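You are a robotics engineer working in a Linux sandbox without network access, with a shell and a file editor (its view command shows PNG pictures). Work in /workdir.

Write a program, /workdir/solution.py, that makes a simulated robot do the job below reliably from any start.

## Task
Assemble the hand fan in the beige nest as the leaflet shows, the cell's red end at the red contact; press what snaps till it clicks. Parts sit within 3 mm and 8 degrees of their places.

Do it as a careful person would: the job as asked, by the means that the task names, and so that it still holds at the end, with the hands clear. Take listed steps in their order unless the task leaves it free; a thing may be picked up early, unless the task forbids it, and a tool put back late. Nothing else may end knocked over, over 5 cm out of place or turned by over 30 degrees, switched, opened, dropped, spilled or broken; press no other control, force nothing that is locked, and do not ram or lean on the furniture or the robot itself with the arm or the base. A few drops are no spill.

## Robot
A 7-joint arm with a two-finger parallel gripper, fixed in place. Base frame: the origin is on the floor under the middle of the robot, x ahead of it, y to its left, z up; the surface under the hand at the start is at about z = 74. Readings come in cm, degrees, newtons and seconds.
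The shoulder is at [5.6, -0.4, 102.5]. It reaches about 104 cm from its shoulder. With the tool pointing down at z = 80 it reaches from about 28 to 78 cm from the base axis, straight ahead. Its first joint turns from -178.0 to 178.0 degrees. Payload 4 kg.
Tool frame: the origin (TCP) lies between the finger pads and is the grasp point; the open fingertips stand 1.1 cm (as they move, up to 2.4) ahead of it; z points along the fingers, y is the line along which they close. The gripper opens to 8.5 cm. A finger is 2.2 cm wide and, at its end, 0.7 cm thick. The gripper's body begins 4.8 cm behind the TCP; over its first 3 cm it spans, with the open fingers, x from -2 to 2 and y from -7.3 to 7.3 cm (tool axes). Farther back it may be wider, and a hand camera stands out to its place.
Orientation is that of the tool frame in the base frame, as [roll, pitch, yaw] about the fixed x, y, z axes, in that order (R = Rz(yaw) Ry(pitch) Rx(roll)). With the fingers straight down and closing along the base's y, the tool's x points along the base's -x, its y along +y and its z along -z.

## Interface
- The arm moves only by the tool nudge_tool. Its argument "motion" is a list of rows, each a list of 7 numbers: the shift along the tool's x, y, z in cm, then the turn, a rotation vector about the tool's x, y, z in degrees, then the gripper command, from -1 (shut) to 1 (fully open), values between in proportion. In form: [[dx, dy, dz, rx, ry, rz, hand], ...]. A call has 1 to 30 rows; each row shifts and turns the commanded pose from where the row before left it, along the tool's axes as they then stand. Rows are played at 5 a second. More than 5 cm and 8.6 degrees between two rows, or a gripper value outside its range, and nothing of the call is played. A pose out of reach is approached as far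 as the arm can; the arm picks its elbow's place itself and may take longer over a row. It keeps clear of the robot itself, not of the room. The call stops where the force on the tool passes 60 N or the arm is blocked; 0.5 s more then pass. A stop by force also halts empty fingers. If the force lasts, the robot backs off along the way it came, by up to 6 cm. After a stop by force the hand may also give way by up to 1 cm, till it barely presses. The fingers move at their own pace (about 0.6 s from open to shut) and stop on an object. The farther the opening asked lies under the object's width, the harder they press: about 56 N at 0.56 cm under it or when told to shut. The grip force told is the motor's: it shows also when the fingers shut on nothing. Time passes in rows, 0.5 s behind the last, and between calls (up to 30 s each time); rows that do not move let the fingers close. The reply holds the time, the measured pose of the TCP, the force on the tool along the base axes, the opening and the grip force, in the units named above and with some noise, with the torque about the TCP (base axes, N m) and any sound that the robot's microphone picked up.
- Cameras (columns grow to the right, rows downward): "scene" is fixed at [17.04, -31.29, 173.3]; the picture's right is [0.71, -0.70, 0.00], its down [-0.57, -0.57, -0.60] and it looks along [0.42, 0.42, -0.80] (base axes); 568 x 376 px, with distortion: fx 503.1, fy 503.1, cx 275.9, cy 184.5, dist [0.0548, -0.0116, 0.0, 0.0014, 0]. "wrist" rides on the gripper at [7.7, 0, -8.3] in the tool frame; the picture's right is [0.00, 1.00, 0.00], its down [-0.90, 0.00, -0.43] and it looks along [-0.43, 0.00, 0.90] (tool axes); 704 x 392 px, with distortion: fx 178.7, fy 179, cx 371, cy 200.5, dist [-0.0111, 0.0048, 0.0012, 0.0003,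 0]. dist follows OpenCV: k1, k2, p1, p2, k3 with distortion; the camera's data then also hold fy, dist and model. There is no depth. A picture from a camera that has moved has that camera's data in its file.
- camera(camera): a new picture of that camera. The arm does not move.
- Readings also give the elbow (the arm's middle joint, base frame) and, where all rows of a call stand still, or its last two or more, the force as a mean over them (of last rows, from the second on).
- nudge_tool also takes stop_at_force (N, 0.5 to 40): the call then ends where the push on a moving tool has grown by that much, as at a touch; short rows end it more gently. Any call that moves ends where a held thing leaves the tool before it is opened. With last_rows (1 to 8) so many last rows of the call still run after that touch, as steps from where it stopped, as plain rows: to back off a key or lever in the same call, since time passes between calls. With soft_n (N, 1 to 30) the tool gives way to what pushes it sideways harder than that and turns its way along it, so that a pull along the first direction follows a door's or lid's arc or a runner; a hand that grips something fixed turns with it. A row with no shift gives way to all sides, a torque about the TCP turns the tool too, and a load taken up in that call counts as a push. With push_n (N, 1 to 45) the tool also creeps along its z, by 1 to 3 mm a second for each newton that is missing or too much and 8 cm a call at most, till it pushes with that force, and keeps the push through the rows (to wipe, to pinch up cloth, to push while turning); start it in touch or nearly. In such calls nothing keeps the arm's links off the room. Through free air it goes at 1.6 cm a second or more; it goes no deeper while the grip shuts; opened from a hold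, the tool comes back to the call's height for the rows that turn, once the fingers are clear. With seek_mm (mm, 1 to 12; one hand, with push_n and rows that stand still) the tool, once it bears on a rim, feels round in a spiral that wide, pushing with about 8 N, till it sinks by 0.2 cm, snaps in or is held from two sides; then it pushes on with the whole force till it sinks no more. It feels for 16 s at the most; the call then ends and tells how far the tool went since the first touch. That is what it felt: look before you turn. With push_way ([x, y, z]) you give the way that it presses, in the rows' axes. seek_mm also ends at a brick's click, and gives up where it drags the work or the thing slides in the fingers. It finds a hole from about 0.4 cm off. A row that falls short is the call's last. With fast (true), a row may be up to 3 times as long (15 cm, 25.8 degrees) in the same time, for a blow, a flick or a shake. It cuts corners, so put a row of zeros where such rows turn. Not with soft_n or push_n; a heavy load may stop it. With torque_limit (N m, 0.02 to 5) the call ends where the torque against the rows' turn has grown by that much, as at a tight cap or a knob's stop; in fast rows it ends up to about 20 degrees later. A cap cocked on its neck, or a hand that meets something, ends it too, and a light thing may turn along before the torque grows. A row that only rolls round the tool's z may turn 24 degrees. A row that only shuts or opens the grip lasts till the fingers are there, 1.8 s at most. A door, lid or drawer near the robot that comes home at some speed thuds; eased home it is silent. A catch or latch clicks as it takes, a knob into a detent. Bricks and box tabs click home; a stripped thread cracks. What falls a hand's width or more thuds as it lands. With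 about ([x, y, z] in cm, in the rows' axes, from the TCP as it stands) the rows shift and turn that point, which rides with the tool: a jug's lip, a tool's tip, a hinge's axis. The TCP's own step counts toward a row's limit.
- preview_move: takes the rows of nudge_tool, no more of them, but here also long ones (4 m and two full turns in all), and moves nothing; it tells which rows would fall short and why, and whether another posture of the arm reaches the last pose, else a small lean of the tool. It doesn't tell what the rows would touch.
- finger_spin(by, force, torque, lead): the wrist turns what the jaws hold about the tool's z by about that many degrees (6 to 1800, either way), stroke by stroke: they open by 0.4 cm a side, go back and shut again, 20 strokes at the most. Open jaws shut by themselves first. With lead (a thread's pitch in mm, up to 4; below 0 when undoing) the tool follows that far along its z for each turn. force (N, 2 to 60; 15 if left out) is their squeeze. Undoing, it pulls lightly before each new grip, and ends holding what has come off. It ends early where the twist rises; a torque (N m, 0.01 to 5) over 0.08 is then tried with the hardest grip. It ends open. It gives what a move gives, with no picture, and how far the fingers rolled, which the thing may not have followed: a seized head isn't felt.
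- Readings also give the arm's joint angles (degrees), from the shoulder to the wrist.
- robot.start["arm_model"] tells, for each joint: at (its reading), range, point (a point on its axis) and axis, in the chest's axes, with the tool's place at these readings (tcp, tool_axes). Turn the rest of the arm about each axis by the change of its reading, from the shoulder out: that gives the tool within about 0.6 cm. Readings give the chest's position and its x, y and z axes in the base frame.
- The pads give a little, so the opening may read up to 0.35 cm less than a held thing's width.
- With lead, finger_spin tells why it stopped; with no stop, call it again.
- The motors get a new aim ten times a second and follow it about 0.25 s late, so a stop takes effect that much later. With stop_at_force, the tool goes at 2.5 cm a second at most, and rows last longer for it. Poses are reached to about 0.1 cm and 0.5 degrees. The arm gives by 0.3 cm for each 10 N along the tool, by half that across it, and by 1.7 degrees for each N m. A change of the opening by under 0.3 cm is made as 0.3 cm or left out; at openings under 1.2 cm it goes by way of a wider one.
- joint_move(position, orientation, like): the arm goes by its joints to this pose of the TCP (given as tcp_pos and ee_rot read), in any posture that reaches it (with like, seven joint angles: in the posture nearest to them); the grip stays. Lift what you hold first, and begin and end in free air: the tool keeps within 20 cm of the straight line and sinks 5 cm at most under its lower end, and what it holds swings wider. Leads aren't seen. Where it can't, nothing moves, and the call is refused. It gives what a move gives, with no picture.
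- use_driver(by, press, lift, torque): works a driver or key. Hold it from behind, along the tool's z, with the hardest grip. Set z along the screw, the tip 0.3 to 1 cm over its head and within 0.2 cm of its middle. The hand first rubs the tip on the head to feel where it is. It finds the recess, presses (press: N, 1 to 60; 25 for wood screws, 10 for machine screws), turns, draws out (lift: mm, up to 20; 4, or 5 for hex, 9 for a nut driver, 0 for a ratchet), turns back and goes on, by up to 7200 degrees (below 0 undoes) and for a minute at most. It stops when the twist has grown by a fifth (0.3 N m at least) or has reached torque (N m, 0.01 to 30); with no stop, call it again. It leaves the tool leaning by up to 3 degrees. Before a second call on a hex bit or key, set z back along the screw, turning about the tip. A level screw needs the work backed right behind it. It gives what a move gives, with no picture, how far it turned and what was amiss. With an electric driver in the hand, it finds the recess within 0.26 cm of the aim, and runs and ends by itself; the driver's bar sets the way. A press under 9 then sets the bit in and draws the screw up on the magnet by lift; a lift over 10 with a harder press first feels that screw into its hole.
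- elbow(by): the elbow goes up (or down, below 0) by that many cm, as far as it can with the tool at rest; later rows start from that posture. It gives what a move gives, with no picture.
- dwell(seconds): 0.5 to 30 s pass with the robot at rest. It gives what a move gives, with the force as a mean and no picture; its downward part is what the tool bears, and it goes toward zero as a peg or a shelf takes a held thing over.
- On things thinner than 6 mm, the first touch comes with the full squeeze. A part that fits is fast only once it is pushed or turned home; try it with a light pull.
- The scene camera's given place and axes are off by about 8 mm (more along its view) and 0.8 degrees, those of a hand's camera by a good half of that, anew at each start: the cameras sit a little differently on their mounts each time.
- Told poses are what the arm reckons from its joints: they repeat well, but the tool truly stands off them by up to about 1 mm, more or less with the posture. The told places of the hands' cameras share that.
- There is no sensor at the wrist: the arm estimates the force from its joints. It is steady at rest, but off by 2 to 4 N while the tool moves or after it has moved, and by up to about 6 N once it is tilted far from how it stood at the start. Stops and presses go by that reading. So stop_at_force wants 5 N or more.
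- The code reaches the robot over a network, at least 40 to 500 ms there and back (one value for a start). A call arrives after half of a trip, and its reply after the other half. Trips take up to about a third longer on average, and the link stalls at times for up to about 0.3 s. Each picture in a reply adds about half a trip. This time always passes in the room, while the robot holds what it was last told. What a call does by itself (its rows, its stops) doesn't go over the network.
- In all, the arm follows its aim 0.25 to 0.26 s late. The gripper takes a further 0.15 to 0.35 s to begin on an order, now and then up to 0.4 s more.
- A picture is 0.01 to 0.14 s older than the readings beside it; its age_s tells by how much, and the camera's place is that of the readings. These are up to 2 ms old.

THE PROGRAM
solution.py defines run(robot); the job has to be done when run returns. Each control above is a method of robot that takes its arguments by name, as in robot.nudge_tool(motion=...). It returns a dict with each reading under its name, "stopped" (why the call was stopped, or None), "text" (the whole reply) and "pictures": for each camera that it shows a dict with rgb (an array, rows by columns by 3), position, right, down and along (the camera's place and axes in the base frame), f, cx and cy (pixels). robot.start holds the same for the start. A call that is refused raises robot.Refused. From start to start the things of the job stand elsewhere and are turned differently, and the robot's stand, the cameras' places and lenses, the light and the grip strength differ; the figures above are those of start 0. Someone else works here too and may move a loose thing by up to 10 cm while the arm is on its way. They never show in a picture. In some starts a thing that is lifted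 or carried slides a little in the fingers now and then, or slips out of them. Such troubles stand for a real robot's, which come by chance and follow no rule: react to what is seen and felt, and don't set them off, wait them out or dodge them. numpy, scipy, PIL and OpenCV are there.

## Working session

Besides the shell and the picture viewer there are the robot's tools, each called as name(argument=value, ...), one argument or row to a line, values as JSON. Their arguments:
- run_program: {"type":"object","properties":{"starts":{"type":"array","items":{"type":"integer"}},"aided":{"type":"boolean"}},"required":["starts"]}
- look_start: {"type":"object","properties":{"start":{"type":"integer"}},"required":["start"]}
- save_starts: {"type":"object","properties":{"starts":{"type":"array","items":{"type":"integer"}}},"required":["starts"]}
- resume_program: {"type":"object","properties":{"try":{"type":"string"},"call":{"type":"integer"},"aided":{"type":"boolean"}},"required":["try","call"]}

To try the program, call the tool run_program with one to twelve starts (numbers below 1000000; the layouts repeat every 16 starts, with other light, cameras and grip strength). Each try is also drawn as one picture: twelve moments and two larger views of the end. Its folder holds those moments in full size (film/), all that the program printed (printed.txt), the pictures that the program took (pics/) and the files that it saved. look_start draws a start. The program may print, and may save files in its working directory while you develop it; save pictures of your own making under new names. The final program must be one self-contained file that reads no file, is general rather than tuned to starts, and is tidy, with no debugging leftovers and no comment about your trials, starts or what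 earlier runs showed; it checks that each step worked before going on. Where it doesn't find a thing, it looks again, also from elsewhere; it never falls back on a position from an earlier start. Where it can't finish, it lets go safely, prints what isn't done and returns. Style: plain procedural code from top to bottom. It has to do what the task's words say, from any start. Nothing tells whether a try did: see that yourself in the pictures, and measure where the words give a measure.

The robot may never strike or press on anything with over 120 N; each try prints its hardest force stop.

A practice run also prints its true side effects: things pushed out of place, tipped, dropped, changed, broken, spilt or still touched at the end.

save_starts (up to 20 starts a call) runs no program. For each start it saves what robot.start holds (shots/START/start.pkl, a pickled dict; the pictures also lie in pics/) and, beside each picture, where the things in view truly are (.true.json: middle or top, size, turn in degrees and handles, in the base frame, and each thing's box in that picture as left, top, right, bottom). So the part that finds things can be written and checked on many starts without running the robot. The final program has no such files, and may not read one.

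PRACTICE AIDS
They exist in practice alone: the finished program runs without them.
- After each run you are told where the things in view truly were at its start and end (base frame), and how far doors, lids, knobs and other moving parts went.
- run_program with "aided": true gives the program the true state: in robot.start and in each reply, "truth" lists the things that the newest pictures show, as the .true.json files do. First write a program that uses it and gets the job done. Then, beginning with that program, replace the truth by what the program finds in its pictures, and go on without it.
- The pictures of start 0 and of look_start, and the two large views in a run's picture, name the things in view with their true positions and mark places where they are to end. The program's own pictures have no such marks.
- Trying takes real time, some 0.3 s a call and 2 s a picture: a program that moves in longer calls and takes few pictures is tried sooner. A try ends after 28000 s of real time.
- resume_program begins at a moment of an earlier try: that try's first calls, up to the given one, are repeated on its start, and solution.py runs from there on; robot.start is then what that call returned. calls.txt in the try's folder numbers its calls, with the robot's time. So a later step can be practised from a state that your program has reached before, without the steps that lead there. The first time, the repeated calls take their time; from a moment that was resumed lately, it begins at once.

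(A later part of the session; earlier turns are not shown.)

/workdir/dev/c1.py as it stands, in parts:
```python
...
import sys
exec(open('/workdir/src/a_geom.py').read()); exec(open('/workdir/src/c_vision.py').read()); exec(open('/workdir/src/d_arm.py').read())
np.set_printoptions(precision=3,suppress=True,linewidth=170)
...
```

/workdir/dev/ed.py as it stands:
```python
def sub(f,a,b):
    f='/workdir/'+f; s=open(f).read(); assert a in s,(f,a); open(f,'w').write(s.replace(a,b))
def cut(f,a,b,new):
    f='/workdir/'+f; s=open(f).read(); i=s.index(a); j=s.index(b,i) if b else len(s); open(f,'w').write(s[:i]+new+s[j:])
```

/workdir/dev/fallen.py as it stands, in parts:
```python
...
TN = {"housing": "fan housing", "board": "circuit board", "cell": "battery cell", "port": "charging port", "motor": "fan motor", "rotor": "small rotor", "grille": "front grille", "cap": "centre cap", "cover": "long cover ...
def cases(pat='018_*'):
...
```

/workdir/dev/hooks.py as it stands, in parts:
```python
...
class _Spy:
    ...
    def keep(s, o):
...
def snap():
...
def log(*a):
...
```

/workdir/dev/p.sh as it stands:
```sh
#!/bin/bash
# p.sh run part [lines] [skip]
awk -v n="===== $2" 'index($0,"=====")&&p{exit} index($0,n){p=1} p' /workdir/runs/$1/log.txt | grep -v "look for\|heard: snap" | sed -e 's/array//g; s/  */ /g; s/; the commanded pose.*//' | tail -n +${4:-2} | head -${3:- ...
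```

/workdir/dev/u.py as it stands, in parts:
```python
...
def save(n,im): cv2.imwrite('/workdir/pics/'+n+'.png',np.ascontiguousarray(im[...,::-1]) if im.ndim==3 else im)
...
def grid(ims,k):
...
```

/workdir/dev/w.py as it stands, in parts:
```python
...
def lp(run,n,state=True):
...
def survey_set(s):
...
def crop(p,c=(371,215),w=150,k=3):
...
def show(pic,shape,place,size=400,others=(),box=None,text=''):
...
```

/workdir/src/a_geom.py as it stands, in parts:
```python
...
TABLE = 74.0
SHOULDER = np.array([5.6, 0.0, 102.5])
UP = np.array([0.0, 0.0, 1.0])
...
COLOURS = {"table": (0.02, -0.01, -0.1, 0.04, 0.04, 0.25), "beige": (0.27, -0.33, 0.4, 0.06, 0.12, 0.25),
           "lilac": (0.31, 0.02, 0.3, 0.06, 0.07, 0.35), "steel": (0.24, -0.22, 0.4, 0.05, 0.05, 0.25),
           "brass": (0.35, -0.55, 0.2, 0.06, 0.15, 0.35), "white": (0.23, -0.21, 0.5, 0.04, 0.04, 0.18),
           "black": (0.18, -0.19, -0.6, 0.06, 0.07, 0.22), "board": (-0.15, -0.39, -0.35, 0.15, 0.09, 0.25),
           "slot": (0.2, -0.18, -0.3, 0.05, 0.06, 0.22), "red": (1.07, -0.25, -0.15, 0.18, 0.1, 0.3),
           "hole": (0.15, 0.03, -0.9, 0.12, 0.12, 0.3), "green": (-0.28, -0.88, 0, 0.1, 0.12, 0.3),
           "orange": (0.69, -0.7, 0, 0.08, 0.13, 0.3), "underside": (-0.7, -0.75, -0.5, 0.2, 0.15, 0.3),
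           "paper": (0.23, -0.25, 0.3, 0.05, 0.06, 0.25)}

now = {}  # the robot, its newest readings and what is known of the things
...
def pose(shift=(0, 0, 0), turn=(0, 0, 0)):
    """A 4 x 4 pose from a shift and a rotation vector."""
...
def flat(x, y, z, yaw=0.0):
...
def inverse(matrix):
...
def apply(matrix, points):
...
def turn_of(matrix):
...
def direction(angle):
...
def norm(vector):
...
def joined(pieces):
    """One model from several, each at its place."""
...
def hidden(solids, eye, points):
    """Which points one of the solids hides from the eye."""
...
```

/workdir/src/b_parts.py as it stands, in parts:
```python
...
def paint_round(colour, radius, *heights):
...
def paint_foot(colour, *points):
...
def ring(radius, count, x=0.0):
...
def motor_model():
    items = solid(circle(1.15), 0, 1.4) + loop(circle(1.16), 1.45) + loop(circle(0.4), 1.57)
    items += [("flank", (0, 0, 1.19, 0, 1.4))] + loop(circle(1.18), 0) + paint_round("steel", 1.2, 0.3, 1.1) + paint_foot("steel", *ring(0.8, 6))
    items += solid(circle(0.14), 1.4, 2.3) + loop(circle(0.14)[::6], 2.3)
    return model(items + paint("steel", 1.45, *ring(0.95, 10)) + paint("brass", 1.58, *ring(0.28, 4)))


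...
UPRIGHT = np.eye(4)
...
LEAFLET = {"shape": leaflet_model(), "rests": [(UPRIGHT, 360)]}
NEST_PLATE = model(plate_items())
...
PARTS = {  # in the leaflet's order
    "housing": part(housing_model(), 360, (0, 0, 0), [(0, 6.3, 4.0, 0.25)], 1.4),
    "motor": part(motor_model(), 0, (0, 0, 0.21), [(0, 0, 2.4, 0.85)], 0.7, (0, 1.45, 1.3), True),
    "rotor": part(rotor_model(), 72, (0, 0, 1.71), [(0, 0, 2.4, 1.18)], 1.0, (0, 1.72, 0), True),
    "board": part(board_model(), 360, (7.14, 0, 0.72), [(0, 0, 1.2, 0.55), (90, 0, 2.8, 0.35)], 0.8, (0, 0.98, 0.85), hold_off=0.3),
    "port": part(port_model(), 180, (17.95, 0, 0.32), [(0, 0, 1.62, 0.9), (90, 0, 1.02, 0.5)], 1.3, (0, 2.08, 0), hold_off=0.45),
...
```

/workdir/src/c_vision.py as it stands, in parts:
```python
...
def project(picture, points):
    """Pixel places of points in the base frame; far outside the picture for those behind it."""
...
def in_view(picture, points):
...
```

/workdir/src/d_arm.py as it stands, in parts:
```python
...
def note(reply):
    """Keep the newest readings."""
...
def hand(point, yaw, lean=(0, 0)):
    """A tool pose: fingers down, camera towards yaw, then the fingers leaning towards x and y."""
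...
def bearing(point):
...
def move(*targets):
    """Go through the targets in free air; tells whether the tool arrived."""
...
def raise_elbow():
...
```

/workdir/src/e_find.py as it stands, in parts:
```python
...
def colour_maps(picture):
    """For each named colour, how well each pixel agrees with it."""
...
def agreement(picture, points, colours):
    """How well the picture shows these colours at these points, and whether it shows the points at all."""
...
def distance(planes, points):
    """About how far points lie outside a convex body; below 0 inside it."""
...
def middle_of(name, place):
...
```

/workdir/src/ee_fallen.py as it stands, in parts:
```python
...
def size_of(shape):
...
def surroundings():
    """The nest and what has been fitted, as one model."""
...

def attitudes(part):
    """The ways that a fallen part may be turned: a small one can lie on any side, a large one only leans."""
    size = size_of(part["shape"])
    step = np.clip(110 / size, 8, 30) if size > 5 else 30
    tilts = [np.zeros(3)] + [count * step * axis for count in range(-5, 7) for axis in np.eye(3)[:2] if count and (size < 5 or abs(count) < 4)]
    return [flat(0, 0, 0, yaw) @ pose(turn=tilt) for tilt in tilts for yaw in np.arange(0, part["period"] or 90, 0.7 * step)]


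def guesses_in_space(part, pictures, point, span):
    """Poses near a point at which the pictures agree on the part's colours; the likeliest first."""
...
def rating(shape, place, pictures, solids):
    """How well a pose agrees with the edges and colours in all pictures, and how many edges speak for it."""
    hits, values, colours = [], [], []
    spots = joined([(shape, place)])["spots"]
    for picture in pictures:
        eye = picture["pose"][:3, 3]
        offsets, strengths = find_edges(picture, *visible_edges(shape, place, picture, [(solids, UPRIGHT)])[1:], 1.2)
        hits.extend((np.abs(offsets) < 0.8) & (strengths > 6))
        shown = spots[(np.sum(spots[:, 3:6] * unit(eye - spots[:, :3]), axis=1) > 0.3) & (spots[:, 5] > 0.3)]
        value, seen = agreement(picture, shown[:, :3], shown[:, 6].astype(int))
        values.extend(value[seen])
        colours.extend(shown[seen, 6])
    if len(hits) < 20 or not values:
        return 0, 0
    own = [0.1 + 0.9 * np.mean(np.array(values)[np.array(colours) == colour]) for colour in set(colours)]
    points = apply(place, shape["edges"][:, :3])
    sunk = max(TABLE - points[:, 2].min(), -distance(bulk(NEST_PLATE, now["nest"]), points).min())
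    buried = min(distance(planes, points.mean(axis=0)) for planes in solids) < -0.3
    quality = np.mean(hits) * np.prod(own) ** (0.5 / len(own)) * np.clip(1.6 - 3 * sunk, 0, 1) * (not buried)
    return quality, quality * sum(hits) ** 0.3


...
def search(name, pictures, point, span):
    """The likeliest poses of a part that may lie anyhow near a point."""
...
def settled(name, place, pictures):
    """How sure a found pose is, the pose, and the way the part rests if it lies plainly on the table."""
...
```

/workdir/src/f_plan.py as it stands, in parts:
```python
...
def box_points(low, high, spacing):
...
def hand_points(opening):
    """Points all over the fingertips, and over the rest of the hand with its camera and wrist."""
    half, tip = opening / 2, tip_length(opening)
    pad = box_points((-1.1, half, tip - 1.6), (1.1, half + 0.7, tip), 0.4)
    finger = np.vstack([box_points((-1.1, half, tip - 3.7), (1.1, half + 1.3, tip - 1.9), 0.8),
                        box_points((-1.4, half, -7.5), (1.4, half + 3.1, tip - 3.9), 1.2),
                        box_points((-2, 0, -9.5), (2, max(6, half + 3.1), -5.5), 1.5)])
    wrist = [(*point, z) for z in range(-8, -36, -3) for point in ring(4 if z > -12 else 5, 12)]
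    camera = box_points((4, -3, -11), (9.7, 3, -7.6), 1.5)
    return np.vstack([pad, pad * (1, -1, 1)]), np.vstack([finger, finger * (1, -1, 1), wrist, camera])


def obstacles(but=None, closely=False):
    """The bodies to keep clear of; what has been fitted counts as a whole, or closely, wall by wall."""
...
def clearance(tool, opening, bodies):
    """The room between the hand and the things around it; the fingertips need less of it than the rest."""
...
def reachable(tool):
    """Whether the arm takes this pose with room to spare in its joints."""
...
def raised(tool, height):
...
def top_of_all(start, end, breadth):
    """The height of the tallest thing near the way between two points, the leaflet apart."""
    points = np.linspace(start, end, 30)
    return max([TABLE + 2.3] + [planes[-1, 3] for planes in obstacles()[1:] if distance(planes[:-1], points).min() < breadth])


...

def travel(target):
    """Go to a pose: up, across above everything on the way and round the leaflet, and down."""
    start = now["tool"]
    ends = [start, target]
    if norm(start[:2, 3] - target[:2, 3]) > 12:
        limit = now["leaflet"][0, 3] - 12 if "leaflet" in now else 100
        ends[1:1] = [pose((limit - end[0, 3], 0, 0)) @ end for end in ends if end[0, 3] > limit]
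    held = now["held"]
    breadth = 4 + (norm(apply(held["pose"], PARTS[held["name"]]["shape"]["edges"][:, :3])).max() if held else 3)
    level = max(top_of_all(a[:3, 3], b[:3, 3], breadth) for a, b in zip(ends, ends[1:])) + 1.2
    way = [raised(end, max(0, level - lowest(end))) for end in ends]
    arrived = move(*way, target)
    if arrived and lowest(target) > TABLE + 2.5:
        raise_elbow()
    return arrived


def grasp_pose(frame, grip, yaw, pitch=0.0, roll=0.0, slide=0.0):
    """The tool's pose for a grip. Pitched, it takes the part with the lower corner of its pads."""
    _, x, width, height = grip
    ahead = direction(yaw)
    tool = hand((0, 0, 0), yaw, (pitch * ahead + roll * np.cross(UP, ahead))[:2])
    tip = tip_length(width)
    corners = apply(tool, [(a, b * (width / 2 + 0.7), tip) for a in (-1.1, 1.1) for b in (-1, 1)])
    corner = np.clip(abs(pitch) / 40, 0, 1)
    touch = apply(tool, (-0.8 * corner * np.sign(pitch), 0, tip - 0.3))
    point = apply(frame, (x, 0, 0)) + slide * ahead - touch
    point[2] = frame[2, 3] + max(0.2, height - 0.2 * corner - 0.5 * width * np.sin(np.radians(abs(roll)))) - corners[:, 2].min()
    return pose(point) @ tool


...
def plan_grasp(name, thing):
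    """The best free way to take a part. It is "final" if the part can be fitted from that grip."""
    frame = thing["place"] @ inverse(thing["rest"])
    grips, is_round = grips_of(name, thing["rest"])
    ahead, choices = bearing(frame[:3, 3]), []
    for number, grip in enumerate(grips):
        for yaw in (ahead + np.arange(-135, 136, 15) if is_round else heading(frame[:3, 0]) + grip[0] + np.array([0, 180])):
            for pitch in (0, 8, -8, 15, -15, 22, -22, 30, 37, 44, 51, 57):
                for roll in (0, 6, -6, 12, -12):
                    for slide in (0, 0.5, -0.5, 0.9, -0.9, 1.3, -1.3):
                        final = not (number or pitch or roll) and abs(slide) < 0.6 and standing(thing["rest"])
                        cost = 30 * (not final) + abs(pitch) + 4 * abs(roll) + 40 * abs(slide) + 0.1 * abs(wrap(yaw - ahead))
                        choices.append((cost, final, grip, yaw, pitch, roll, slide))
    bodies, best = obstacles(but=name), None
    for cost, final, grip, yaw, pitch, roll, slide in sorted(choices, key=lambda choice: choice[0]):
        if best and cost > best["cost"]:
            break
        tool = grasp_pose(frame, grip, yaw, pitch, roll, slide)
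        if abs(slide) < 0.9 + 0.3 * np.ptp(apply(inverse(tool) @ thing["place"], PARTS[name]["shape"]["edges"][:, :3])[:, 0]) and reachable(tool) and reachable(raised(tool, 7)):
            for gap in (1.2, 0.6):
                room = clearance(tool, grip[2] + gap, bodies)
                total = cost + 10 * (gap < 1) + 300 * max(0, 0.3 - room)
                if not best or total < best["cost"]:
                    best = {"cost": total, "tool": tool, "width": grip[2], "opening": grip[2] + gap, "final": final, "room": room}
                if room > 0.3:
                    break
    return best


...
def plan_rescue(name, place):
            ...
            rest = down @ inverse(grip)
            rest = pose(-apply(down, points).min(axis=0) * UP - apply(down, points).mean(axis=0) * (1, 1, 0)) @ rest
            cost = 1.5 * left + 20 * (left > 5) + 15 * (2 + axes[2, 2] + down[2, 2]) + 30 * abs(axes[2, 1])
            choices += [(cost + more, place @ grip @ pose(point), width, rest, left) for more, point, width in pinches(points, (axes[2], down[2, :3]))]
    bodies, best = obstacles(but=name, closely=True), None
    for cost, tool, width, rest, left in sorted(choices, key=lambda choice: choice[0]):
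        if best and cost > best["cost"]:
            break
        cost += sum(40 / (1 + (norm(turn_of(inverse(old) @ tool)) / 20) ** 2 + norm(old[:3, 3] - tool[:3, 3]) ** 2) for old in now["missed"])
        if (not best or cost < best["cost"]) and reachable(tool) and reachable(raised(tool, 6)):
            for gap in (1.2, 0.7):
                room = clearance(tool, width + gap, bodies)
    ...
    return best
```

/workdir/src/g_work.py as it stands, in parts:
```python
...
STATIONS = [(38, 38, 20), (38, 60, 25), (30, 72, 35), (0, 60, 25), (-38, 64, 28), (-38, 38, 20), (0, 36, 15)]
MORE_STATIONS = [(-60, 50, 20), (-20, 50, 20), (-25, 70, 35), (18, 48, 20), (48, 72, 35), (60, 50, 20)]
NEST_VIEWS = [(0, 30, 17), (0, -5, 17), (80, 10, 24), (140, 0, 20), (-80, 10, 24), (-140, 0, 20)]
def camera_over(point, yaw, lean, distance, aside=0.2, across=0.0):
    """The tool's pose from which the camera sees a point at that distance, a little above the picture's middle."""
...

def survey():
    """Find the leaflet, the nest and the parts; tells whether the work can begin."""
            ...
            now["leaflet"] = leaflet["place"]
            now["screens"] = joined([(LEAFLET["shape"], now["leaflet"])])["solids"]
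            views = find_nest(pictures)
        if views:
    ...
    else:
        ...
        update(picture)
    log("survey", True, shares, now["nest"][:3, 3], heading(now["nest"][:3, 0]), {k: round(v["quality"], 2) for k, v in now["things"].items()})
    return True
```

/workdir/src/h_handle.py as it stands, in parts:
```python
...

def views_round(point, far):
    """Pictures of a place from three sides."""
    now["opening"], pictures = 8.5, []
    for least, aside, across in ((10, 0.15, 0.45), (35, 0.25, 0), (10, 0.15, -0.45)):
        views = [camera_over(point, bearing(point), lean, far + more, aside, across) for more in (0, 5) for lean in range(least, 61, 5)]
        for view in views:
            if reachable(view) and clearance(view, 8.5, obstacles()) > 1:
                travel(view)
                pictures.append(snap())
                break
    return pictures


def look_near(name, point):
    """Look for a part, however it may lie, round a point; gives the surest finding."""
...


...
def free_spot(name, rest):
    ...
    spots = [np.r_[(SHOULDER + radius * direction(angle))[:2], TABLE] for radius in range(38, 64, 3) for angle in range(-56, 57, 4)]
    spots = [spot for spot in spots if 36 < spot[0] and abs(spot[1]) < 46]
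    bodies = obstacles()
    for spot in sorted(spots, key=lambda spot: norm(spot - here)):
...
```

```bash
cd /workdir && grep -h "^out of reach" runs/017_start1[79]/replies.txt runs/017_start2[12]/replies.txt | cut -c40-190 | sed 's/[0-9.]\+/N/g' | sort | uniq -c | sort -rn | head -8; grep -h "^out of reach" runs/017_start17/replies.txt | cut -c40-160 | head -17;  for n in 294 295 296 297 298; do grep -A13 "^#$n " runs/019_start26/replies.txt | awk 'NR>1&&/^#/{exit}1' | grep -v "chest\|allow\|grip\|time_s\|torque\|force:" | cut -c1-200 | head -9; done
```

```text
     62 arm can: row N
arm can: row 1
arm can: row 1
arm can: row 1
arm can: row 1
arm can: row 1
arm can: row 1
arm can: row 1
arm can: row 1
arm can: row 1
arm can: row 1
arm can: row 1
arm can: row 1
arm can: row 1
arm can: row 1
arm can: row 1
arm can: row 1
arm can: row 1
#295 nudge_tool {'motion': 9}
tcp_pos: [29.96, 46.59, 92.8]
ee_rot: [179.2, -20.1, 57.5]
joint angles: [51.2, 25.1, -18.5, 103.4, 20.9, 34.4, -24.7]
elbow: [17.51, 13.42, 140.7]
#297 nudge_tool {'motion': 19}
tcp_pos: [74.11, 9.32, 78.13]
ee_rot: [160.5, -60.8, -2.8]
joint angles: [64.1, 86.8, 69.2, 99.3, 37.4, -10.9, -113.0]
elbow: [25.2, 37.4, 104.2]
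#298 nudge_tool {'motion': 4, 'stop_at_force': 8}
tcp_pos: [76.27, 7.92, 76.7]
ee_rot: [160.4, -60.8, -2.8]
joint angles: [60.6, 88.8, 69.0, 95.5, 36.4, -11.0, -112.5]
elbow: [27.51, 36.2, 102.79]
```

```bash
cd /workdir && cat > /tmp/e.py <<'E'
exec(open('dev/ed.py').read())
# hand model
sub('src/f_plan.py','''    pad = box_points((-1.1, half, tip - 1.6), (1.1, half + 0.7, tip), 0.4)
''','''    pad = np.vstack([box_points((-1.1, half, tip - 1.6), (1.1, half + 0.7, tip), 0.4),
                     box_points((-0.7, half + 1.2, tip - 1.6), (0.7, half + 1.2, tip - 0.5), 0.4)])
''')
sub('src/f_plan.py','for planes in obstacles()[1:] if','for planes in obstacles()[len(now["screens"]):] if')
sub('src/f_plan.py','the leaflet apart.','the leaflet and the wall apart.')
sub('src/f_plan.py','''    arrived = move(*way, target)
    if arrived and''','''    arrived = move(*way, target)
    if not arrived and not now["reply"]["stopped"] and not again:
        unwind()
        return travel(target, again=True)
    if arrived and''')
sub('src/f_plan.py','def travel(target):','''def unwind():
    """Take the arm by its joints to its plain posture, high above the table."""
    ahead = np.clip(bearing(now["tool"][:3, 3]), -20, 20)
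    plain = hand(np.r_[(SHOULDER + 42 * direction(ahead))[:2], TABLE + 32], ahead)
    move(raised(now["tool"], 10), pose(plain[:3, 3] - now["tool"][:3, 3]) @ now["tool"])
    log("!! unwind", now["reply"]["joint angles"], now["tool"][:3, 3])
    if now["tool"][2, 3] > TABLE + 22:
        try:
            note(now["robot"].joint_move(position=plain[:3, 3].tolist(), orientation=[180, 0, float(ahead)],
                                         like=[float(ahead), 10, 0, 100, 0, 70, 0]))
        except now["robot"].Refused:
            raise_elbow()


def travel(target, again=False):''')
sub('src/f_plan.py','def grasp_pose(','''def likeness_to_misses(tool):
    """How much a grasp is like those that have failed."""
    return sum(1 / (1 + (norm(turn_of(inverse(old) @ tool)) / 20) ** 2 + norm(old[:3, 3] - tool[:3, 3]) ** 2) for old in now["missed"])


def grasp_pose(''')
sub('src/f_plan.py','''        cost += sum(40 / (1 + (norm(turn_of(inverse(old) @ tool)) / 20) ** 2 + norm(old[:3, 3] - tool[:3, 3]) ** 2) for old in now["missed"])
''','''        cost += 40 * likeness_to_misses(tool)
''')
sub('src/f_plan.py','''total = cost + 10 * (gap < 1) + 300 * max(0, 0.3 - room)''','''total = cost + 10 * (gap < 1) + 300 * max(0, 0.3 - room) + 25 * likeness_to_misses(tool)''')
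# bench
sub('src/g_work.py','MORE_STATIONS = [(-60, 50, 20), (-20, 50, 20), (-25, 70, 35), (18, 48, 20), (48, 72, 35), (60, 50, 20)]',
 'MORE_STATIONS = [(-60, 50, 20), (-20, 50, 20), (-25, 70, 35), (18, 48, 20), (55, 44, 30)]')
sub('src/g_work.py','def survey():','''def table_edge(pictures, way):
    """The point where the table ends, going one way from the nest."""
    middle = now["nest"][:3, 3] - (8, 0, 0)
    points = middle + np.arange(0, 90, 0.5)[:, None, None] * way + np.arange(-12, 13)[:, None] * np.cross(UP, way)
    values, seen = np.array([agreement(picture, points, 0) for picture in pictures]).swapaxes(0, 1)
    table = np.sum((values > 0.1) * seen, axis=(0, 2)) > 0.4 * seen.sum(axis=(0, 2))
    ends = [k for k in range(len(table)) if k > 40 and not table[k:k + 6].any()]
    return middle + 0.5 * min(ends, default=len(table)) * way


def survey():''')
sub('src/g_work.py','''    now["screens"] = joined([(LEAFLET["shape"], now["leaflet"])])["solids"]
    blocks''','''    left, near, right = (table_edge(pictures + views, direction(angle)) for angle in (90, 180, 270))
    now["table"] = np.array([(0, 1, 0, left[1]), (-1, 0, 0, -near[0]), (0, -1, 0, -right[1])])
    now["screens"] = joined([(LEAFLET["shape"], now["leaflet"])])["solids"] + [np.array([(0, -1, 0, -left[1]), (0, 0, 1, 300)])]
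    blocks''')
sub('src/g_work.py','log("survey", True, shares,','log("survey", True, shares, now["table"][:, 3],')
sub('src/h_handle.py','''    spots = [spot for spot in spots if 36 < spot[0] and abs(spot[1]) < 46]
''','''    spots = [spot for spot in spots if 36 < spot[0] and distance(now["table"], spot) < -12]
''')
sub('src/h_handle.py','''                pictures.append(snap())
                break
''','''                pictures.append(table_only(snap()))
                break
''')
sub('src/h_handle.py','def views_round(','''def table_only(picture):
    """Mask all that a picture shows of the leaflet, the wall and the floor."""
    v, u = np.indices(picture["clear"].shape).reshape(2, -1)
    rays = np.c_[(u - picture["cx"]) / picture["f"], (v - picture["cy"]) / picture["fy"], np.ones(len(u))] @ picture["pose"][:3, :3].T
    eye = picture["pose"][:3, 3]
    points = eye + rays * (TABLE + 0.1 - eye[2]) / np.minimum(rays[:, 2:], -0.05)
    picture["clear"].flat[hidden(now["screens"], eye, points) | (distance(now["table"], points) > 3)] = 0
    return picture


def views_round(''')
E
python3 /tmp/e.py && cat > /tmp/a.py <<'E'
exec(open('/workdir/dev/w.py').read())
for s in range(16):
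    P,nest,tr=survey_set(s+16); now['nest']=nest
    print(s,[ (table_edge(P,direction(a))-nest[:3,3])[k].round(1) for a,k in ((90,1),(180,0),(270,1))],end='; ')
E
python3 /tmp/a.py | sed 's/np.float64//g'
```

```text
0 [(22.5), (-35.5), (-60.5)]; 1 [(60.5), (-35.5), (-60.5)]; 2 [(60.5), (-35.5), (-60.5)]; 3 [(60.0), (-35.5), (-60.5)]; 4 [(60.0), (-35.5), (-60.5)]; 5 [(60.0), (-35.5), (-60.5)]; 6 [(60.5), (-35.5), (-60.5)]; 7 [(60.5), (-35.5), (-60.5)]; 8 [(60.5), (-35.5), (-60.5)]; 9 [(60.0), (-35.5), (-60.5)]; 10 [(60.5), (-35.5), (-60.5)]; 11 [(60.0), (-35.0), (-60.5)]; 12 [(60.0), (-35.5), (-60.5)]; 13 [(60.0), (-35.5), (-60.0)]; 14 [(60.0), (-35.5), (-60.5)]; 15 [(60.0), (-35.5), (-60.5)]; 
```

```bash
cd /workdir && cat > /tmp/e.py <<'E'
exec(open('dev/ed.py').read())
sub('src/g_work.py','np.arange(-12, 13)[:, None]','np.arange(-22, 23)[:, None]')
sub('src/g_work.py','> 0.4 * seen.sum','> 0.25 * seen.sum')
sub('src/g_work.py','- (8, 0, 0)','- (5, 0, 0)')
E
python3 /tmp/e.py; python3 /tmp/a.py | sed 's/np.float64//g'; cat > /tmp/b.py <<'E'
exec(open('/workdir/dev/fallen.py').read())
ims=[]
for run,ns,name in (('019_start26',(86,87,88),'motor'),('019_start26',(1612,1613,1614,1615),'cap')):
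  for n in ns:
    p=lp(run,n); c=np.array(p['truth'][TN[name]]['centre']); px=project(p,c).astype(int); print(n,c,px)
    if 20<px[0]<680 and 20<px[1]<370: ims.append(cv2.resize(crop(p,tuple(px),30,6),(360,240)))
import subprocess
print(subprocess.run('dev/p.sh 019_start22 motor 12',shell=True,capture_output=True,text=True).stdout)
save('t',grid(ims,4))
E
python3 /tmp/b.py
```

```text
0 [(60.5), (-35.5), (-60.5)]; 1 [(60.5), (-35.5), (-60.5)]; 2 [(60.5), (-35.5), (-60.5)]; 3 [(60.0), (-35.5), (-60.5)]; 4 [(60.5), (-35.5), (-60.5)]; 5 [(60.0), (-35.5), (-60.5)]; 6 [(60.5), (-35.5), (-60.5)]; 7 [(60.5), (-35.5), (-60.5)]; 8 [(60.5), (-35.5), (-60.5)]; 9 [(60.0), (-35.5), (-60.5)]; 10 [(60.5), (-35.5), (-60.5)]; 11 [(60.5), (-35.5), (-60.5)]; 12 [(60.0), (-35.5), (-60.5)]; 13 [(60.0), (-35.5), (-60.0)]; 14 [(60.5), (-35.5), (-60.5)]; 15 [(60.0), (-35.5), (-60.5)]; 86 [61.8 -4.3 74.9] [469 177]
87 [61.8 -4.3 74.9] [307 178]
88 [61.8 -4.3 74.9] [378 267]
1612 [54.4 10.4 74.6] [450 170]
1613 [54.4 10.4 74.6] [288 169]
1614 [54.4 10.4 74.6] [361 199]
1615 [54.4 10.4 74.6] [239 198]
[c49 p18] seen motor (True, 0.94, ([60.499, 39.474, 75.15 ]), ([0.136, 0.106, 0. ])) TRUE [60.4, 39.5] foot 74.0 yaw 38.0 tilt 0
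[c51 p18] take True 2.47 35.72 [ 0. -0.] miss 0.04
[c53 p19] gripped 2.4 31.0 0.68 [0.074 0.026] [0.12 0.041 3.202] [0. 0. 0.]
[c54 p19] DROPPED motor
[c66 p25] look near motor 0.55 True at [14.2 24.3 0.1] tilt 169 TRUE d 16.2 tilt 87
[c66 p25] rescue {'cost': 200.72, 'width': 2.38, 'opening': 3.58, 'left': 82.0, 'room': 0.2}
[c68 p25] take None 0.2 -18.98 [56.876 -6.118] miss 0.15
[c70 p26] gripped 1.88 0.0 0.17 [-0.049 -0.012] [0.684 0.025 2.096] [ 0. -0. 0.]
[c84 p32] look near motor 0.44 True at [14.6 25.3 1.4] tilt 102 TRUE d 16.9 tilt 87
[c90 p35] look near motor 0.38 True at [ 4.4 25. 0.4] tilt 96 TRUE d 8.2 tilt 87
[c96 p38] look near motor 0.39 True at [27.9 25.3 1.4] tilt 89 TRUE d 29.6 tilt 87
[c125 p51] rescue {'cost': 193.17, 'width': 2.38, 'opening': 3.58, 'left': 80.0, 'room': 0.27}
```

View /workdir/pics/t.png

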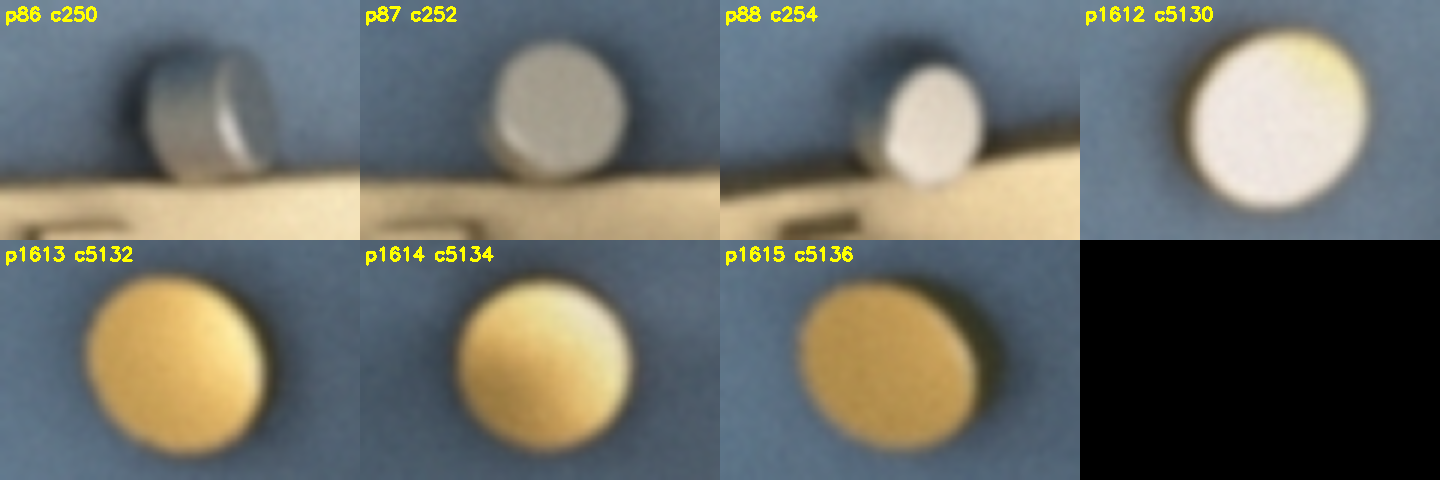

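```bash
cd /workdir && cat > dev/fs.py <<'E'
"""fs.py half [names]: search on recorded wide views"""
exec(open('/workdir/dev/fallen.py').read())
def episodes():
    out=[(r,n,name) for r,n,name in cases()]
    for d in sorted(glob.glob('/workdir/runs/019_*')+glob.glob('/workdir/runs/02*_*')):
        prev=''
        for l in open(d+'/log.txt'):
            m=re.match(r'\[c\d+ p(\d+)\] look near ([a-z ]+) [\d.]+ ',l)
            if m and 'look near' not in prev: out.append((d.split('/')[-1],int(m[1]),m[2]))
            if '!!' not in l: prev=l
    seen=[];keep=[]
    for r,n,name in out:
        try: q=pickle.load(open(f'/workdir/runs/{r}/p{n-3:03d}.pkl','rb'))
        except Exception: continue
        t=q['truth'].get(TN[name])
        if not t or name not in q['now']['last seen'] or norm(q['now']['last seen'][name][:2]-t['centre'][:2])>15: continue
        if any(a==(r,name) and norm(np.array(t['centre'])-c)<1.5 and abs(t['tilt']-ti)<20 for a,c,ti in seen): continue
        if sum(a==(r,name) for a,_,_ in seen)>=3: continue
        seen.append(((r,name),np.array(t['centre']),t['tilt'])); keep.append((r,n,name))
    return keep
def load(run,n):
    P=[lp(run,k) for k in range(n-5,n+1)]; lp(run,n-3); y=now['nest'][1,3]
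    if 'table' not in now:
        now['table']=np.array([(0,1,0,y+60),(-1,0,0,35-now['nest'][0,3]),(0,-1,0,60-y)]); now['screens']=now['screens']+[np.array([(0,-1,0,-y-60),(0,0,1,300)])]
    return [table_only(p) for p in P]
if __name__=='__main__':
  if sys.argv[1]=='list': E=episodes(); pickle.dump(E,open('/workdir/dev/eps.pkl','wb')); print(len(E)); sys.exit()
  E=[e for e in pickle.load(open('/workdir/dev/eps.pkl','rb')) if len(sys.argv)<3 or e[2].split()[0] in sys.argv[2:]]
  for run,n,name in E[int(sys.argv[1])::2]:
    P=load(run,n); t=P[2]['truth'][TN[name]]; c=np.array(t['centre']); point=np.r_[now['last seen'][name][:2],TABLE+1]
    t0=time.time(); found=search(name,P[:3],point,15); solids=surroundings()['solids']
    d=[norm(middle_of(name,p)-c) for p in found]; k=next((i for i,x in enumerate(d) if x<1.2+size_of(PARTS[name]['shape'])/20),-1)
    R=[rating(PARTS[name]['shape'],p,P[:3],solids)[0] for p in found[:4]]
    s=f"{run[:3]}_{run[-2:]} {n} {name[:5]:5} T{t['tilt']:<3} rank {k} "+' '.join(f'{r:.2f}' for r in R[:3])
    if all(in_view(p,c[None])[0] and norm(project(p,c)-(371,200))<130 for p in P[3:]):
        f=search(name,P[3:],c,3)[:1]
        if f: q,b,rest=settled(name,f[0],P[3:]); s+=f" | q{q:.2f} d{norm(middle_of(name,b)-c):.1f} tilt{np.degrees(np.arccos(np.clip(b[2,2],-1,1))):.0f}"
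    print(s,f'{time.time()-t0:.0f}s',flush=True)
E
cat > dev/fs.sh <<'E'
#!/bin/bash
cd /workdir; export OMP_NUM_THREADS=1 OPENBLAS_NUM_THREADS=1
python3 dev/fs.py 0 "$@" > /tmp/f0.txt 2>&1 & python3 dev/fs.py 1 "$@" > /tmp/f1.txt 2>&1; wait; cat /tmp/f0.txt /tmp/f1.txt | sort -k3,3 -k1,2 > /tmp/f.txt
E
chmod +x dev/fs.sh; cat > /tmp/e.py <<'E'
exec(open('dev/ed.py').read())
sub('src/a_geom.py','''"paper": (0.23, -0.25, 0.3, 0.05, 0.06, 0.25)}''','''"paper": (0.23, -0.25, 0.3, 0.05, 0.06, 0.25), "metal": (0.2, -0.2, 0.15, 0.06, 0.06, 0.4)}''')
sub('src/b_parts.py','paint_round("steel", 1.2, 0.3, 1.1) + paint_foot("steel", *ring(0.8, 6))','paint_round("metal", 1.2, 0.3, 1.1) + paint_foot("metal", *ring(0.8, 6))')
E
python3 /tmp/e.py; python3 dev/fs.py list; time dev/fs.sh motor cap; cat /tmp/f.txt
```

```text
99
018_20 119 cap   T0   rank -1 0.86 0.27 0.15 | q0.71 d3.0 tilt0 8s
018_23 125 cap   T180 rank 0 0.94 0.32 0.30 | q0.88 d0.1 tilt178 8s
018_24 132 cap   T180 rank 0 0.60 0.51 0.42 | q0.88 d0.2 tilt180 8s
019_22 858 cap   T180 rank -1 0.36 0.23 0.18 5s
019_22 866 cap   T88  rank -1 0.48 0.46 0.36 | q0.76 d0.1 tilt84 10s
019_22 872 cap   T0   rank -1 0.52 0.39 0.23 | q0.68 d0.1 tilt5 8s
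019_25 399 cap   T0   rank -1 0.65 0.34 0.31 5s
019_26 1615 cap   T0   rank -1 0.51 0.44 0.23 5s
019_26 1624 cap   T5   rank -1 0.34 0.24 0.20 | q0.64 d0.1 tilt6 8s
019_22 25 motor T87  rank 0 0.60 0.29 0.00 5s
019_25 76 motor T87  rank 0 0.61 0.46 0.44 5s
019_25 90 motor T0   rank 0 0.74 0.47 0.42 | q0.75 d0.1 tilt0 8s
019_26 90 motor T137 rank -1 0.53 0.47 0.45 5s
019_27 48 motor T138 rank 0 0.55 0.46 4s
019_27 62 motor T0   rank 0 0.74 0.39 0.36 | q0.68 d0.1 tilt0 7s
real	1m0.030s
user	1m41.793s
sys	0m2.717s
```

```bash
cd /workdir && cat > dev/fd.py <<'E'
"""fd.py run n name ...: look at one search"""
__name__='x'; exec(open('/workdir/dev/fs.py').read())
ims=[]
for a in sys.argv[1:]:
    run,n,name=a.split(':'); run=run.replace('_','_start'); n=int(n); name=[k for k in PARTS if k.startswith(name)][0]
    P=load(run,n)[:3]; t=P[2]['truth'][TN[name]]; c=np.array(t['centre']); point=np.r_[now['last seen'][name][:2],TABLE+1]
    G=guesses_in_space(PARTS[name],P,point,15); d=np.array([norm(middle_of(name,p)-c) for p in G]); sh=PARTS[name]['shape']; solids=surroundings()['solids']
    print(a,'guesses',len(G),'near',np.flatnonzero(d<1.5)[:8],'things near',[k for k,v in now['things'].items() if norm(v['middle']-c)<4],'true',apply(inverse(now['housing']),c).round(1))
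    F=search(name,P,point,15); F2=search(name,P,c,0.5)
    for f in F[:1]+F2[:1]:
        print('   ',apply(inverse(now['housing']),middle_of(name,f)).round(1),'d',norm(middle_of(name,f)-c).round(1),np.round(rating(sh,f,P,solids),2))
        ims+=[show(p,sh,f,220,[(solids,UPRIGHT)],box=(sh['edges'][:,:3].mean(0),max(50,11*size_of(sh)))) for p in P]
save('t',grid(ims,6))
E
python3 dev/fd.py 019_26:1615:cap 019_22:872:cap 019_25:399:cap 019_26:90:motor
```

```text
019_26:1615:cap guesses 230 near [] things near [] true [-12.4   0.7  -0.6]
    [-5.3 -4.8  2.8] d 9.6 [0.51 2.16]
    [-13.9   0.8   2.3] d 3.3 [0.19 0.71]
019_22:872:cap guesses 230 near [ 4 15 22 26 32 38 44 45] things near [] true [ -0.5 -12.6  -0.6]
    [-1.7 -7.8  3.8] d 6.6 [0.52 2.37]
    [ -1.3 -12.4   1.2] d 2.0 [0.37 1.57]
019_25:399:cap guesses 230 near [] things near [] true [-6.8 -9.9 -0.6]
    [-5.7 -6.7  2.1] d 4.3 [0.65 2.95]
    [-5.7 -6.7  2.1] d 4.3 [0.65 2.99]
019_26:90:motor guesses 230 near [102 160 174 213] things near [] true [ 2.3  7.9 -0.3]
    [-15.3   5.4   0.1] d 17.7 [0.53 2.28]
    [ 2.3  7.9 -0. ] d 0.2 [0.45 1.93]
```

View /workdir/pics/t.png

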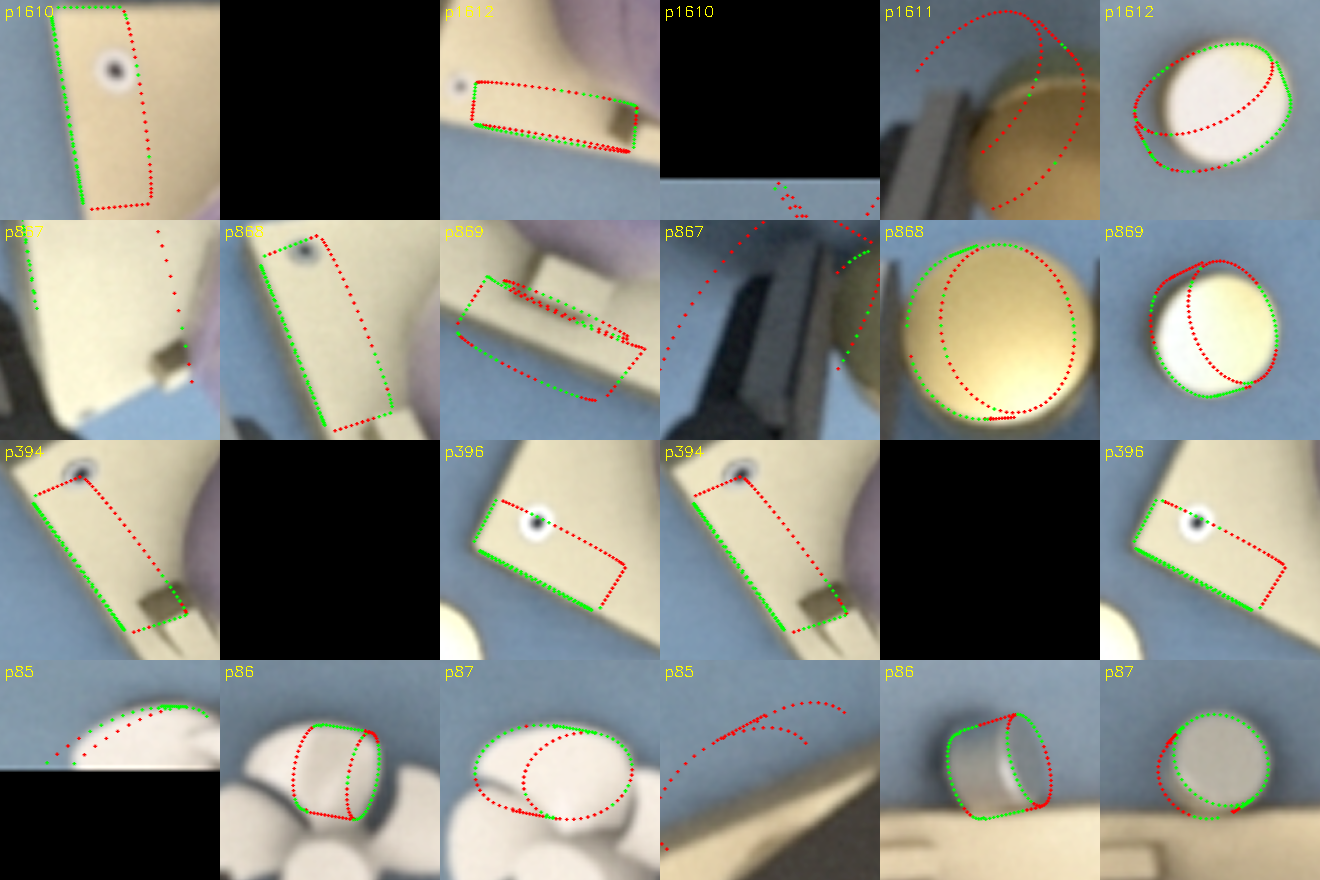

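```bash
cd /workdir && cat > /tmp/e.py <<'E'
exec(open('dev/ed.py').read())
cut('src/h_handle.py','def table_only(','def look_near(','''def views_round(point, far):
    """Pictures of a place from three sides."""
    now["opening"], pictures = 8.5, []
    for leans, aside, across in ((range(10, 61, 5), 0.15, 0.45), ((35, 45, 55, -15, -8, 60), 0.25, 0), (range(10, 61, 5), 0.15, -0.45)):
        views = [camera_over(point, bearing(point), lean, far + more, aside, across) for more in (0, 5) for lean in leans]
        for view in views:
            if reachable(view) and clearance(view, 8.5, obstacles()) > 1:
                travel(view)
                pictures.append(without_the_known(snap()))
                break
    return pictures


''')
sub('src/ee_fallen.py','def attitudes(','''def without_the_known(picture):
    """Blank out the leaflet, the wall, the floor, the other loose parts and the bare plate of the nest."""
    shape, eye = picture["clear"].shape, picture["pose"][:3, 3]
    v, u = np.indices(shape).reshape(2, -1)
    rays = np.c_[(u - picture["cx"]) / picture["f"], (v - picture["cy"]) / picture["fy"], np.ones(len(u))] @ picture["pose"][:3, :3].T
    points = eye + rays * (TABLE + 0.1 - eye[2]) / np.minimum(rays[:, 2:], -0.05)
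    picture["clear"].flat[hidden(now["screens"], eye, points) | (distance(now["table"], points) > 3)] = 0
    maps, logs = colour_maps(picture), np.log(picture["image"] + 12)
    plate = hidden(joined([(NEST_PLATE, now["nest"])])["solids"], eye, points).reshape(shape)
    bare = plate & (picture["clear"] > 0) & (maps[list(COLOURS).index("beige")] > 128)
    if bare.sum() > 200:
        tints = logs[..., ::2] - logs[..., 1:2]
        maps[:, plate & (norm(tints - np.median(tints[bare], axis=0)) < 0.045)] = 0
    others = np.zeros(shape, np.uint8)
    for name, thing in now["things"].items():
        pixels = project(picture, apply(thing["place"], PARTS[name]["shape"]["edges"][:, :3]))
        if pixels.min() > -999 and name != "housing":
            cv2.fillConvexPoly(others, cv2.convexHull(np.round(pixels).astype(np.int32)), 1)
    maps[:, cv2.dilate(others, np.ones((5, 5), np.uint8)) > 0] //= 3
    return picture


def attitudes(''')
sub('src/ee_fallen.py','''    quality = np.mean(hits) * np.prod(own) ** (0.5 / len(own)) * np.clip(1.6 - 3 * sunk, 0, 1) * (not buried)
''','''    gap = min([points[:, 2].min() - TABLE] + [distance(planes, points[::3]).min() for planes in solids])
    quality = np.mean(hits) * np.prod(own) ** (0.5 / len(own)) * np.clip(1.6 - 3 * sunk, 0, 1) * np.clip(1.5 - gap, 0.6, 1) * (not buried)
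''')
cut('dev/fs.py','def load(','if __name__','''def load(run,n,name):
    P=[lp(run,k) for k in range(n-5,n+1)]; point=np.r_[now['last seen'][name][:2],TABLE+1]
    aim=lambda p:min(norm(project(p,point)-(p['cx']+p['f']*a,p['cy']-p['f']*b)) for a,b in((.45,.15),(0,.25),(-.45,.15)))<5 and norm(p['pose'][:3,3]-point)>22
    W=[p for p in P if aim(p)][:3] if run[:3]!='018' else P[:3]
    if not W: return [],[]
    C=[p for p in P if p['n']>W[-1]['n']]; lp(run,W[-1]['n']); y=now['nest'][1,3]; now['things'].pop(name,None)
    if 'table' not in now:
        now['table']=np.array([(0,1,0,y+60),(-1,0,0,35-now['nest'][0,3]),(0,-1,0,60-y)]); now['screens']=now['screens']+[np.array([(0,-1,0,-y-60),(0,0,1,300)])]
    return [without_the_known(p) for p in W],[without_the_known(p) for p in C]
''')
sub('dev/fs.py',"P=load(run,n); t=P[2]['truth']","W,C=load(run,n,name)\n    if not W: continue\n    t=W[-1]['truth']")
sub('dev/fs.py',"P[:3],point","W,point"); sub('dev/fs.py',"p,P[:3],solids","p,W,solids")
sub('dev/fs.py',"if all(in_view","if C and all(in_view"); sub('dev/fs.py',"P[3:]","C"); sub('dev/fs.py',"rank {k} ","v{len(W)} rank {k} ")
sub('dev/fd.py',"P=load(run,n)[:3]; t=P[2]","P=load(run,n,name)[0]; t=P[-1]")
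sub('dev/fd.py',"for p in P]","for p in (P*3)[:3]]")
E
python3 /tmp/e.py; time dev/fs.sh; wc -l /tmp/f.txt; grep -v "rank 0" /tmp/f.txt; echo; awk '/rank 0/' /tmp/f.txt | grep "q0.[0-5]\|d0.[4-9]\|d[1-9]"
```

```text
98 /tmp/f.txt
018_20 48 black T90  v3 rank -1 0.44 0.41 0.35 | q0.92 d0.1 tilt90 6s
018_20 34 board T0   v3 rank -1 0.27 0.11 0.00 3s
018_24 36 board T0   v3 rank -1 0.20 0.02 0.00 | q0.80 d0.1 tilt0 9s
018_20 119 cap   T0   v3 rank -1 0.86 0.24 | q0.71 d3.0 tilt0 4s
019_26 1615 cap   T0   v1 rank -1 0.60 0.62 0.54 2s
019_26 1624 cap   T5   v1 rank 1 0.64 0.55 0.48 | q0.40 d1.9 tilt0 5s
018_20 64 cell  T127 v3 rank -1 0.13 0.07 | q0.88 d0.1 tilt16 7s
018_20 70 cover T5   v3 rank -1 0.37 0.17 0.12 | q0.86 d0.1 tilt7 18s
019_22 777 cover T0   v2 rank -1 0.35 0.31 0.20 8s
018_23 117 grill T24  v3 rank -1 0.31 0.28 0.25 | q0.78 d0.2 tilt23 11s
018_23 97 key   T180 v3 rank -1  | q0.83 d0.2 tilt179 2s
019_26 1400 key   T13  v1 rank -1 0.86 0.44 | q0.60 d2.2 tilt107 3s
018_20 101 knob  T90  v3 rank -1 0.43 0.39 0.13 3s
018_23 111 knob  T90  v3 rank -1 0.37 0.36 0.21 | q0.72 d0.1 tilt87 6s
018_23 68 red c T90  v3 rank -1 0.41 0.30 0.30 | q0.74 d0.2 tilt90 6s
019_25 224 red c T90  v2 rank 1 0.33 0.28 0.29 3s

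019_22 872 cap   T0   v2 rank 0 0.69 0.00 | q0.59 d0.1 tilt0 3s
019_25 19 housi T7   v2 rank 0 0.64 0.38 0.34 | q0.60 d0.8 tilt8 23s
019_25 65 housi T0   v2 rank 0 0.62 0.44 0.39 | q0.58 d0.2 tilt0 23s
019_27 35 housi T0   v2 rank 0 0.75 0.36 0.34 | q0.59 d0.2 tilt0 23s
018_24 98 key   T14  v3 rank 0 0.54 | q0.53 d0.1 tilt162 3s
real	7m47.878s
user	15m14.539s
sys	0m7.980s
```

```bash
cd /workdir && python3 dev/fd.py 018_20:48:black 018_20:34:board 018_24:36:board 018_20:64:cell 018_20:70:cover 018_23:117:grille 018_23:97:key 018_23:111:knob 018_23:68:red 019_22:777:cover
```

```text
018_20:48:black guesses 414 near [20 21 24 25 52 53 56 90] things near ['red contact'] true [13.8  9.1 -0.9]
    [21.3  4.3  0.8] d 9.0 [0.44 1.97]
    [13.9  9.1 -0.8] d 0.1 [0.52 2.66]
018_20:34:board guesses 72 near [] things near [] true [24.6 -0.6 -0.3]
    [ 24.  -10.8   0.1] d 10.3 [0.27 1.17]
018_24:36:board guesses 396 near [] things near [] true [ 14.3 -13.8  -0.3]
    [ 19.9 -23.2   0.2] d 10.9 [0.2  0.73]
018_20:64:cell guesses 832 near [] things near [] true [15.1 -8.2  0.5]
    [11.8  3.4  5.9] d 13.2 [0.13 0.62]
018_20:70:cover guesses 1690 near [364 529] things near [] true [26.2 -0.9 -0.2]
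    [30.8 -0.6 -0.3] d 4.6 [0.37 2.13]
    [30.7 -0.4 -0.2] d 4.6 [0.46 2.79]
018_23:117:grille guesses 442 near [] things near [] true [-9.2  1.6  1.7]
    [12.9  0.6  2.7] d 22.1 [0.31 1.35]
    [-9.2  2.8  3.1] d 1.8 [0.28 1.22]
018_23:97:key guesses 0 near [] things near [] true [19.5 -7.8 -0.4]
018_23:111:knob guesses 230 near [] things near [] true [6.9 0.4 1. ]
    [ 0.7 -3.3  2.4] d 7.4 [0.37 1.37]
    [5.6 0.3 3.3] d 2.6 [0.42 1.35]
018_23:68:red guesses 414 near [0 1 2 3 4 5 6 7] things near [] true [10.4  9.1 -0.9]
    [9.3 7.9 1.1] d 2.5 [0.41 1.9 ]
    [10.3  9.  -0.7] d 0.2 [0.48 2.38]
019_22:777:cover guesses 1690 near [] things near [] true [ 14.5 -12.6  -0.4]
    [12.   0.7  2.8] d 13.9 [0.35 1.89]
    [16.9 -9.2  2.6] d 5.1 [0.15 0.55]
```

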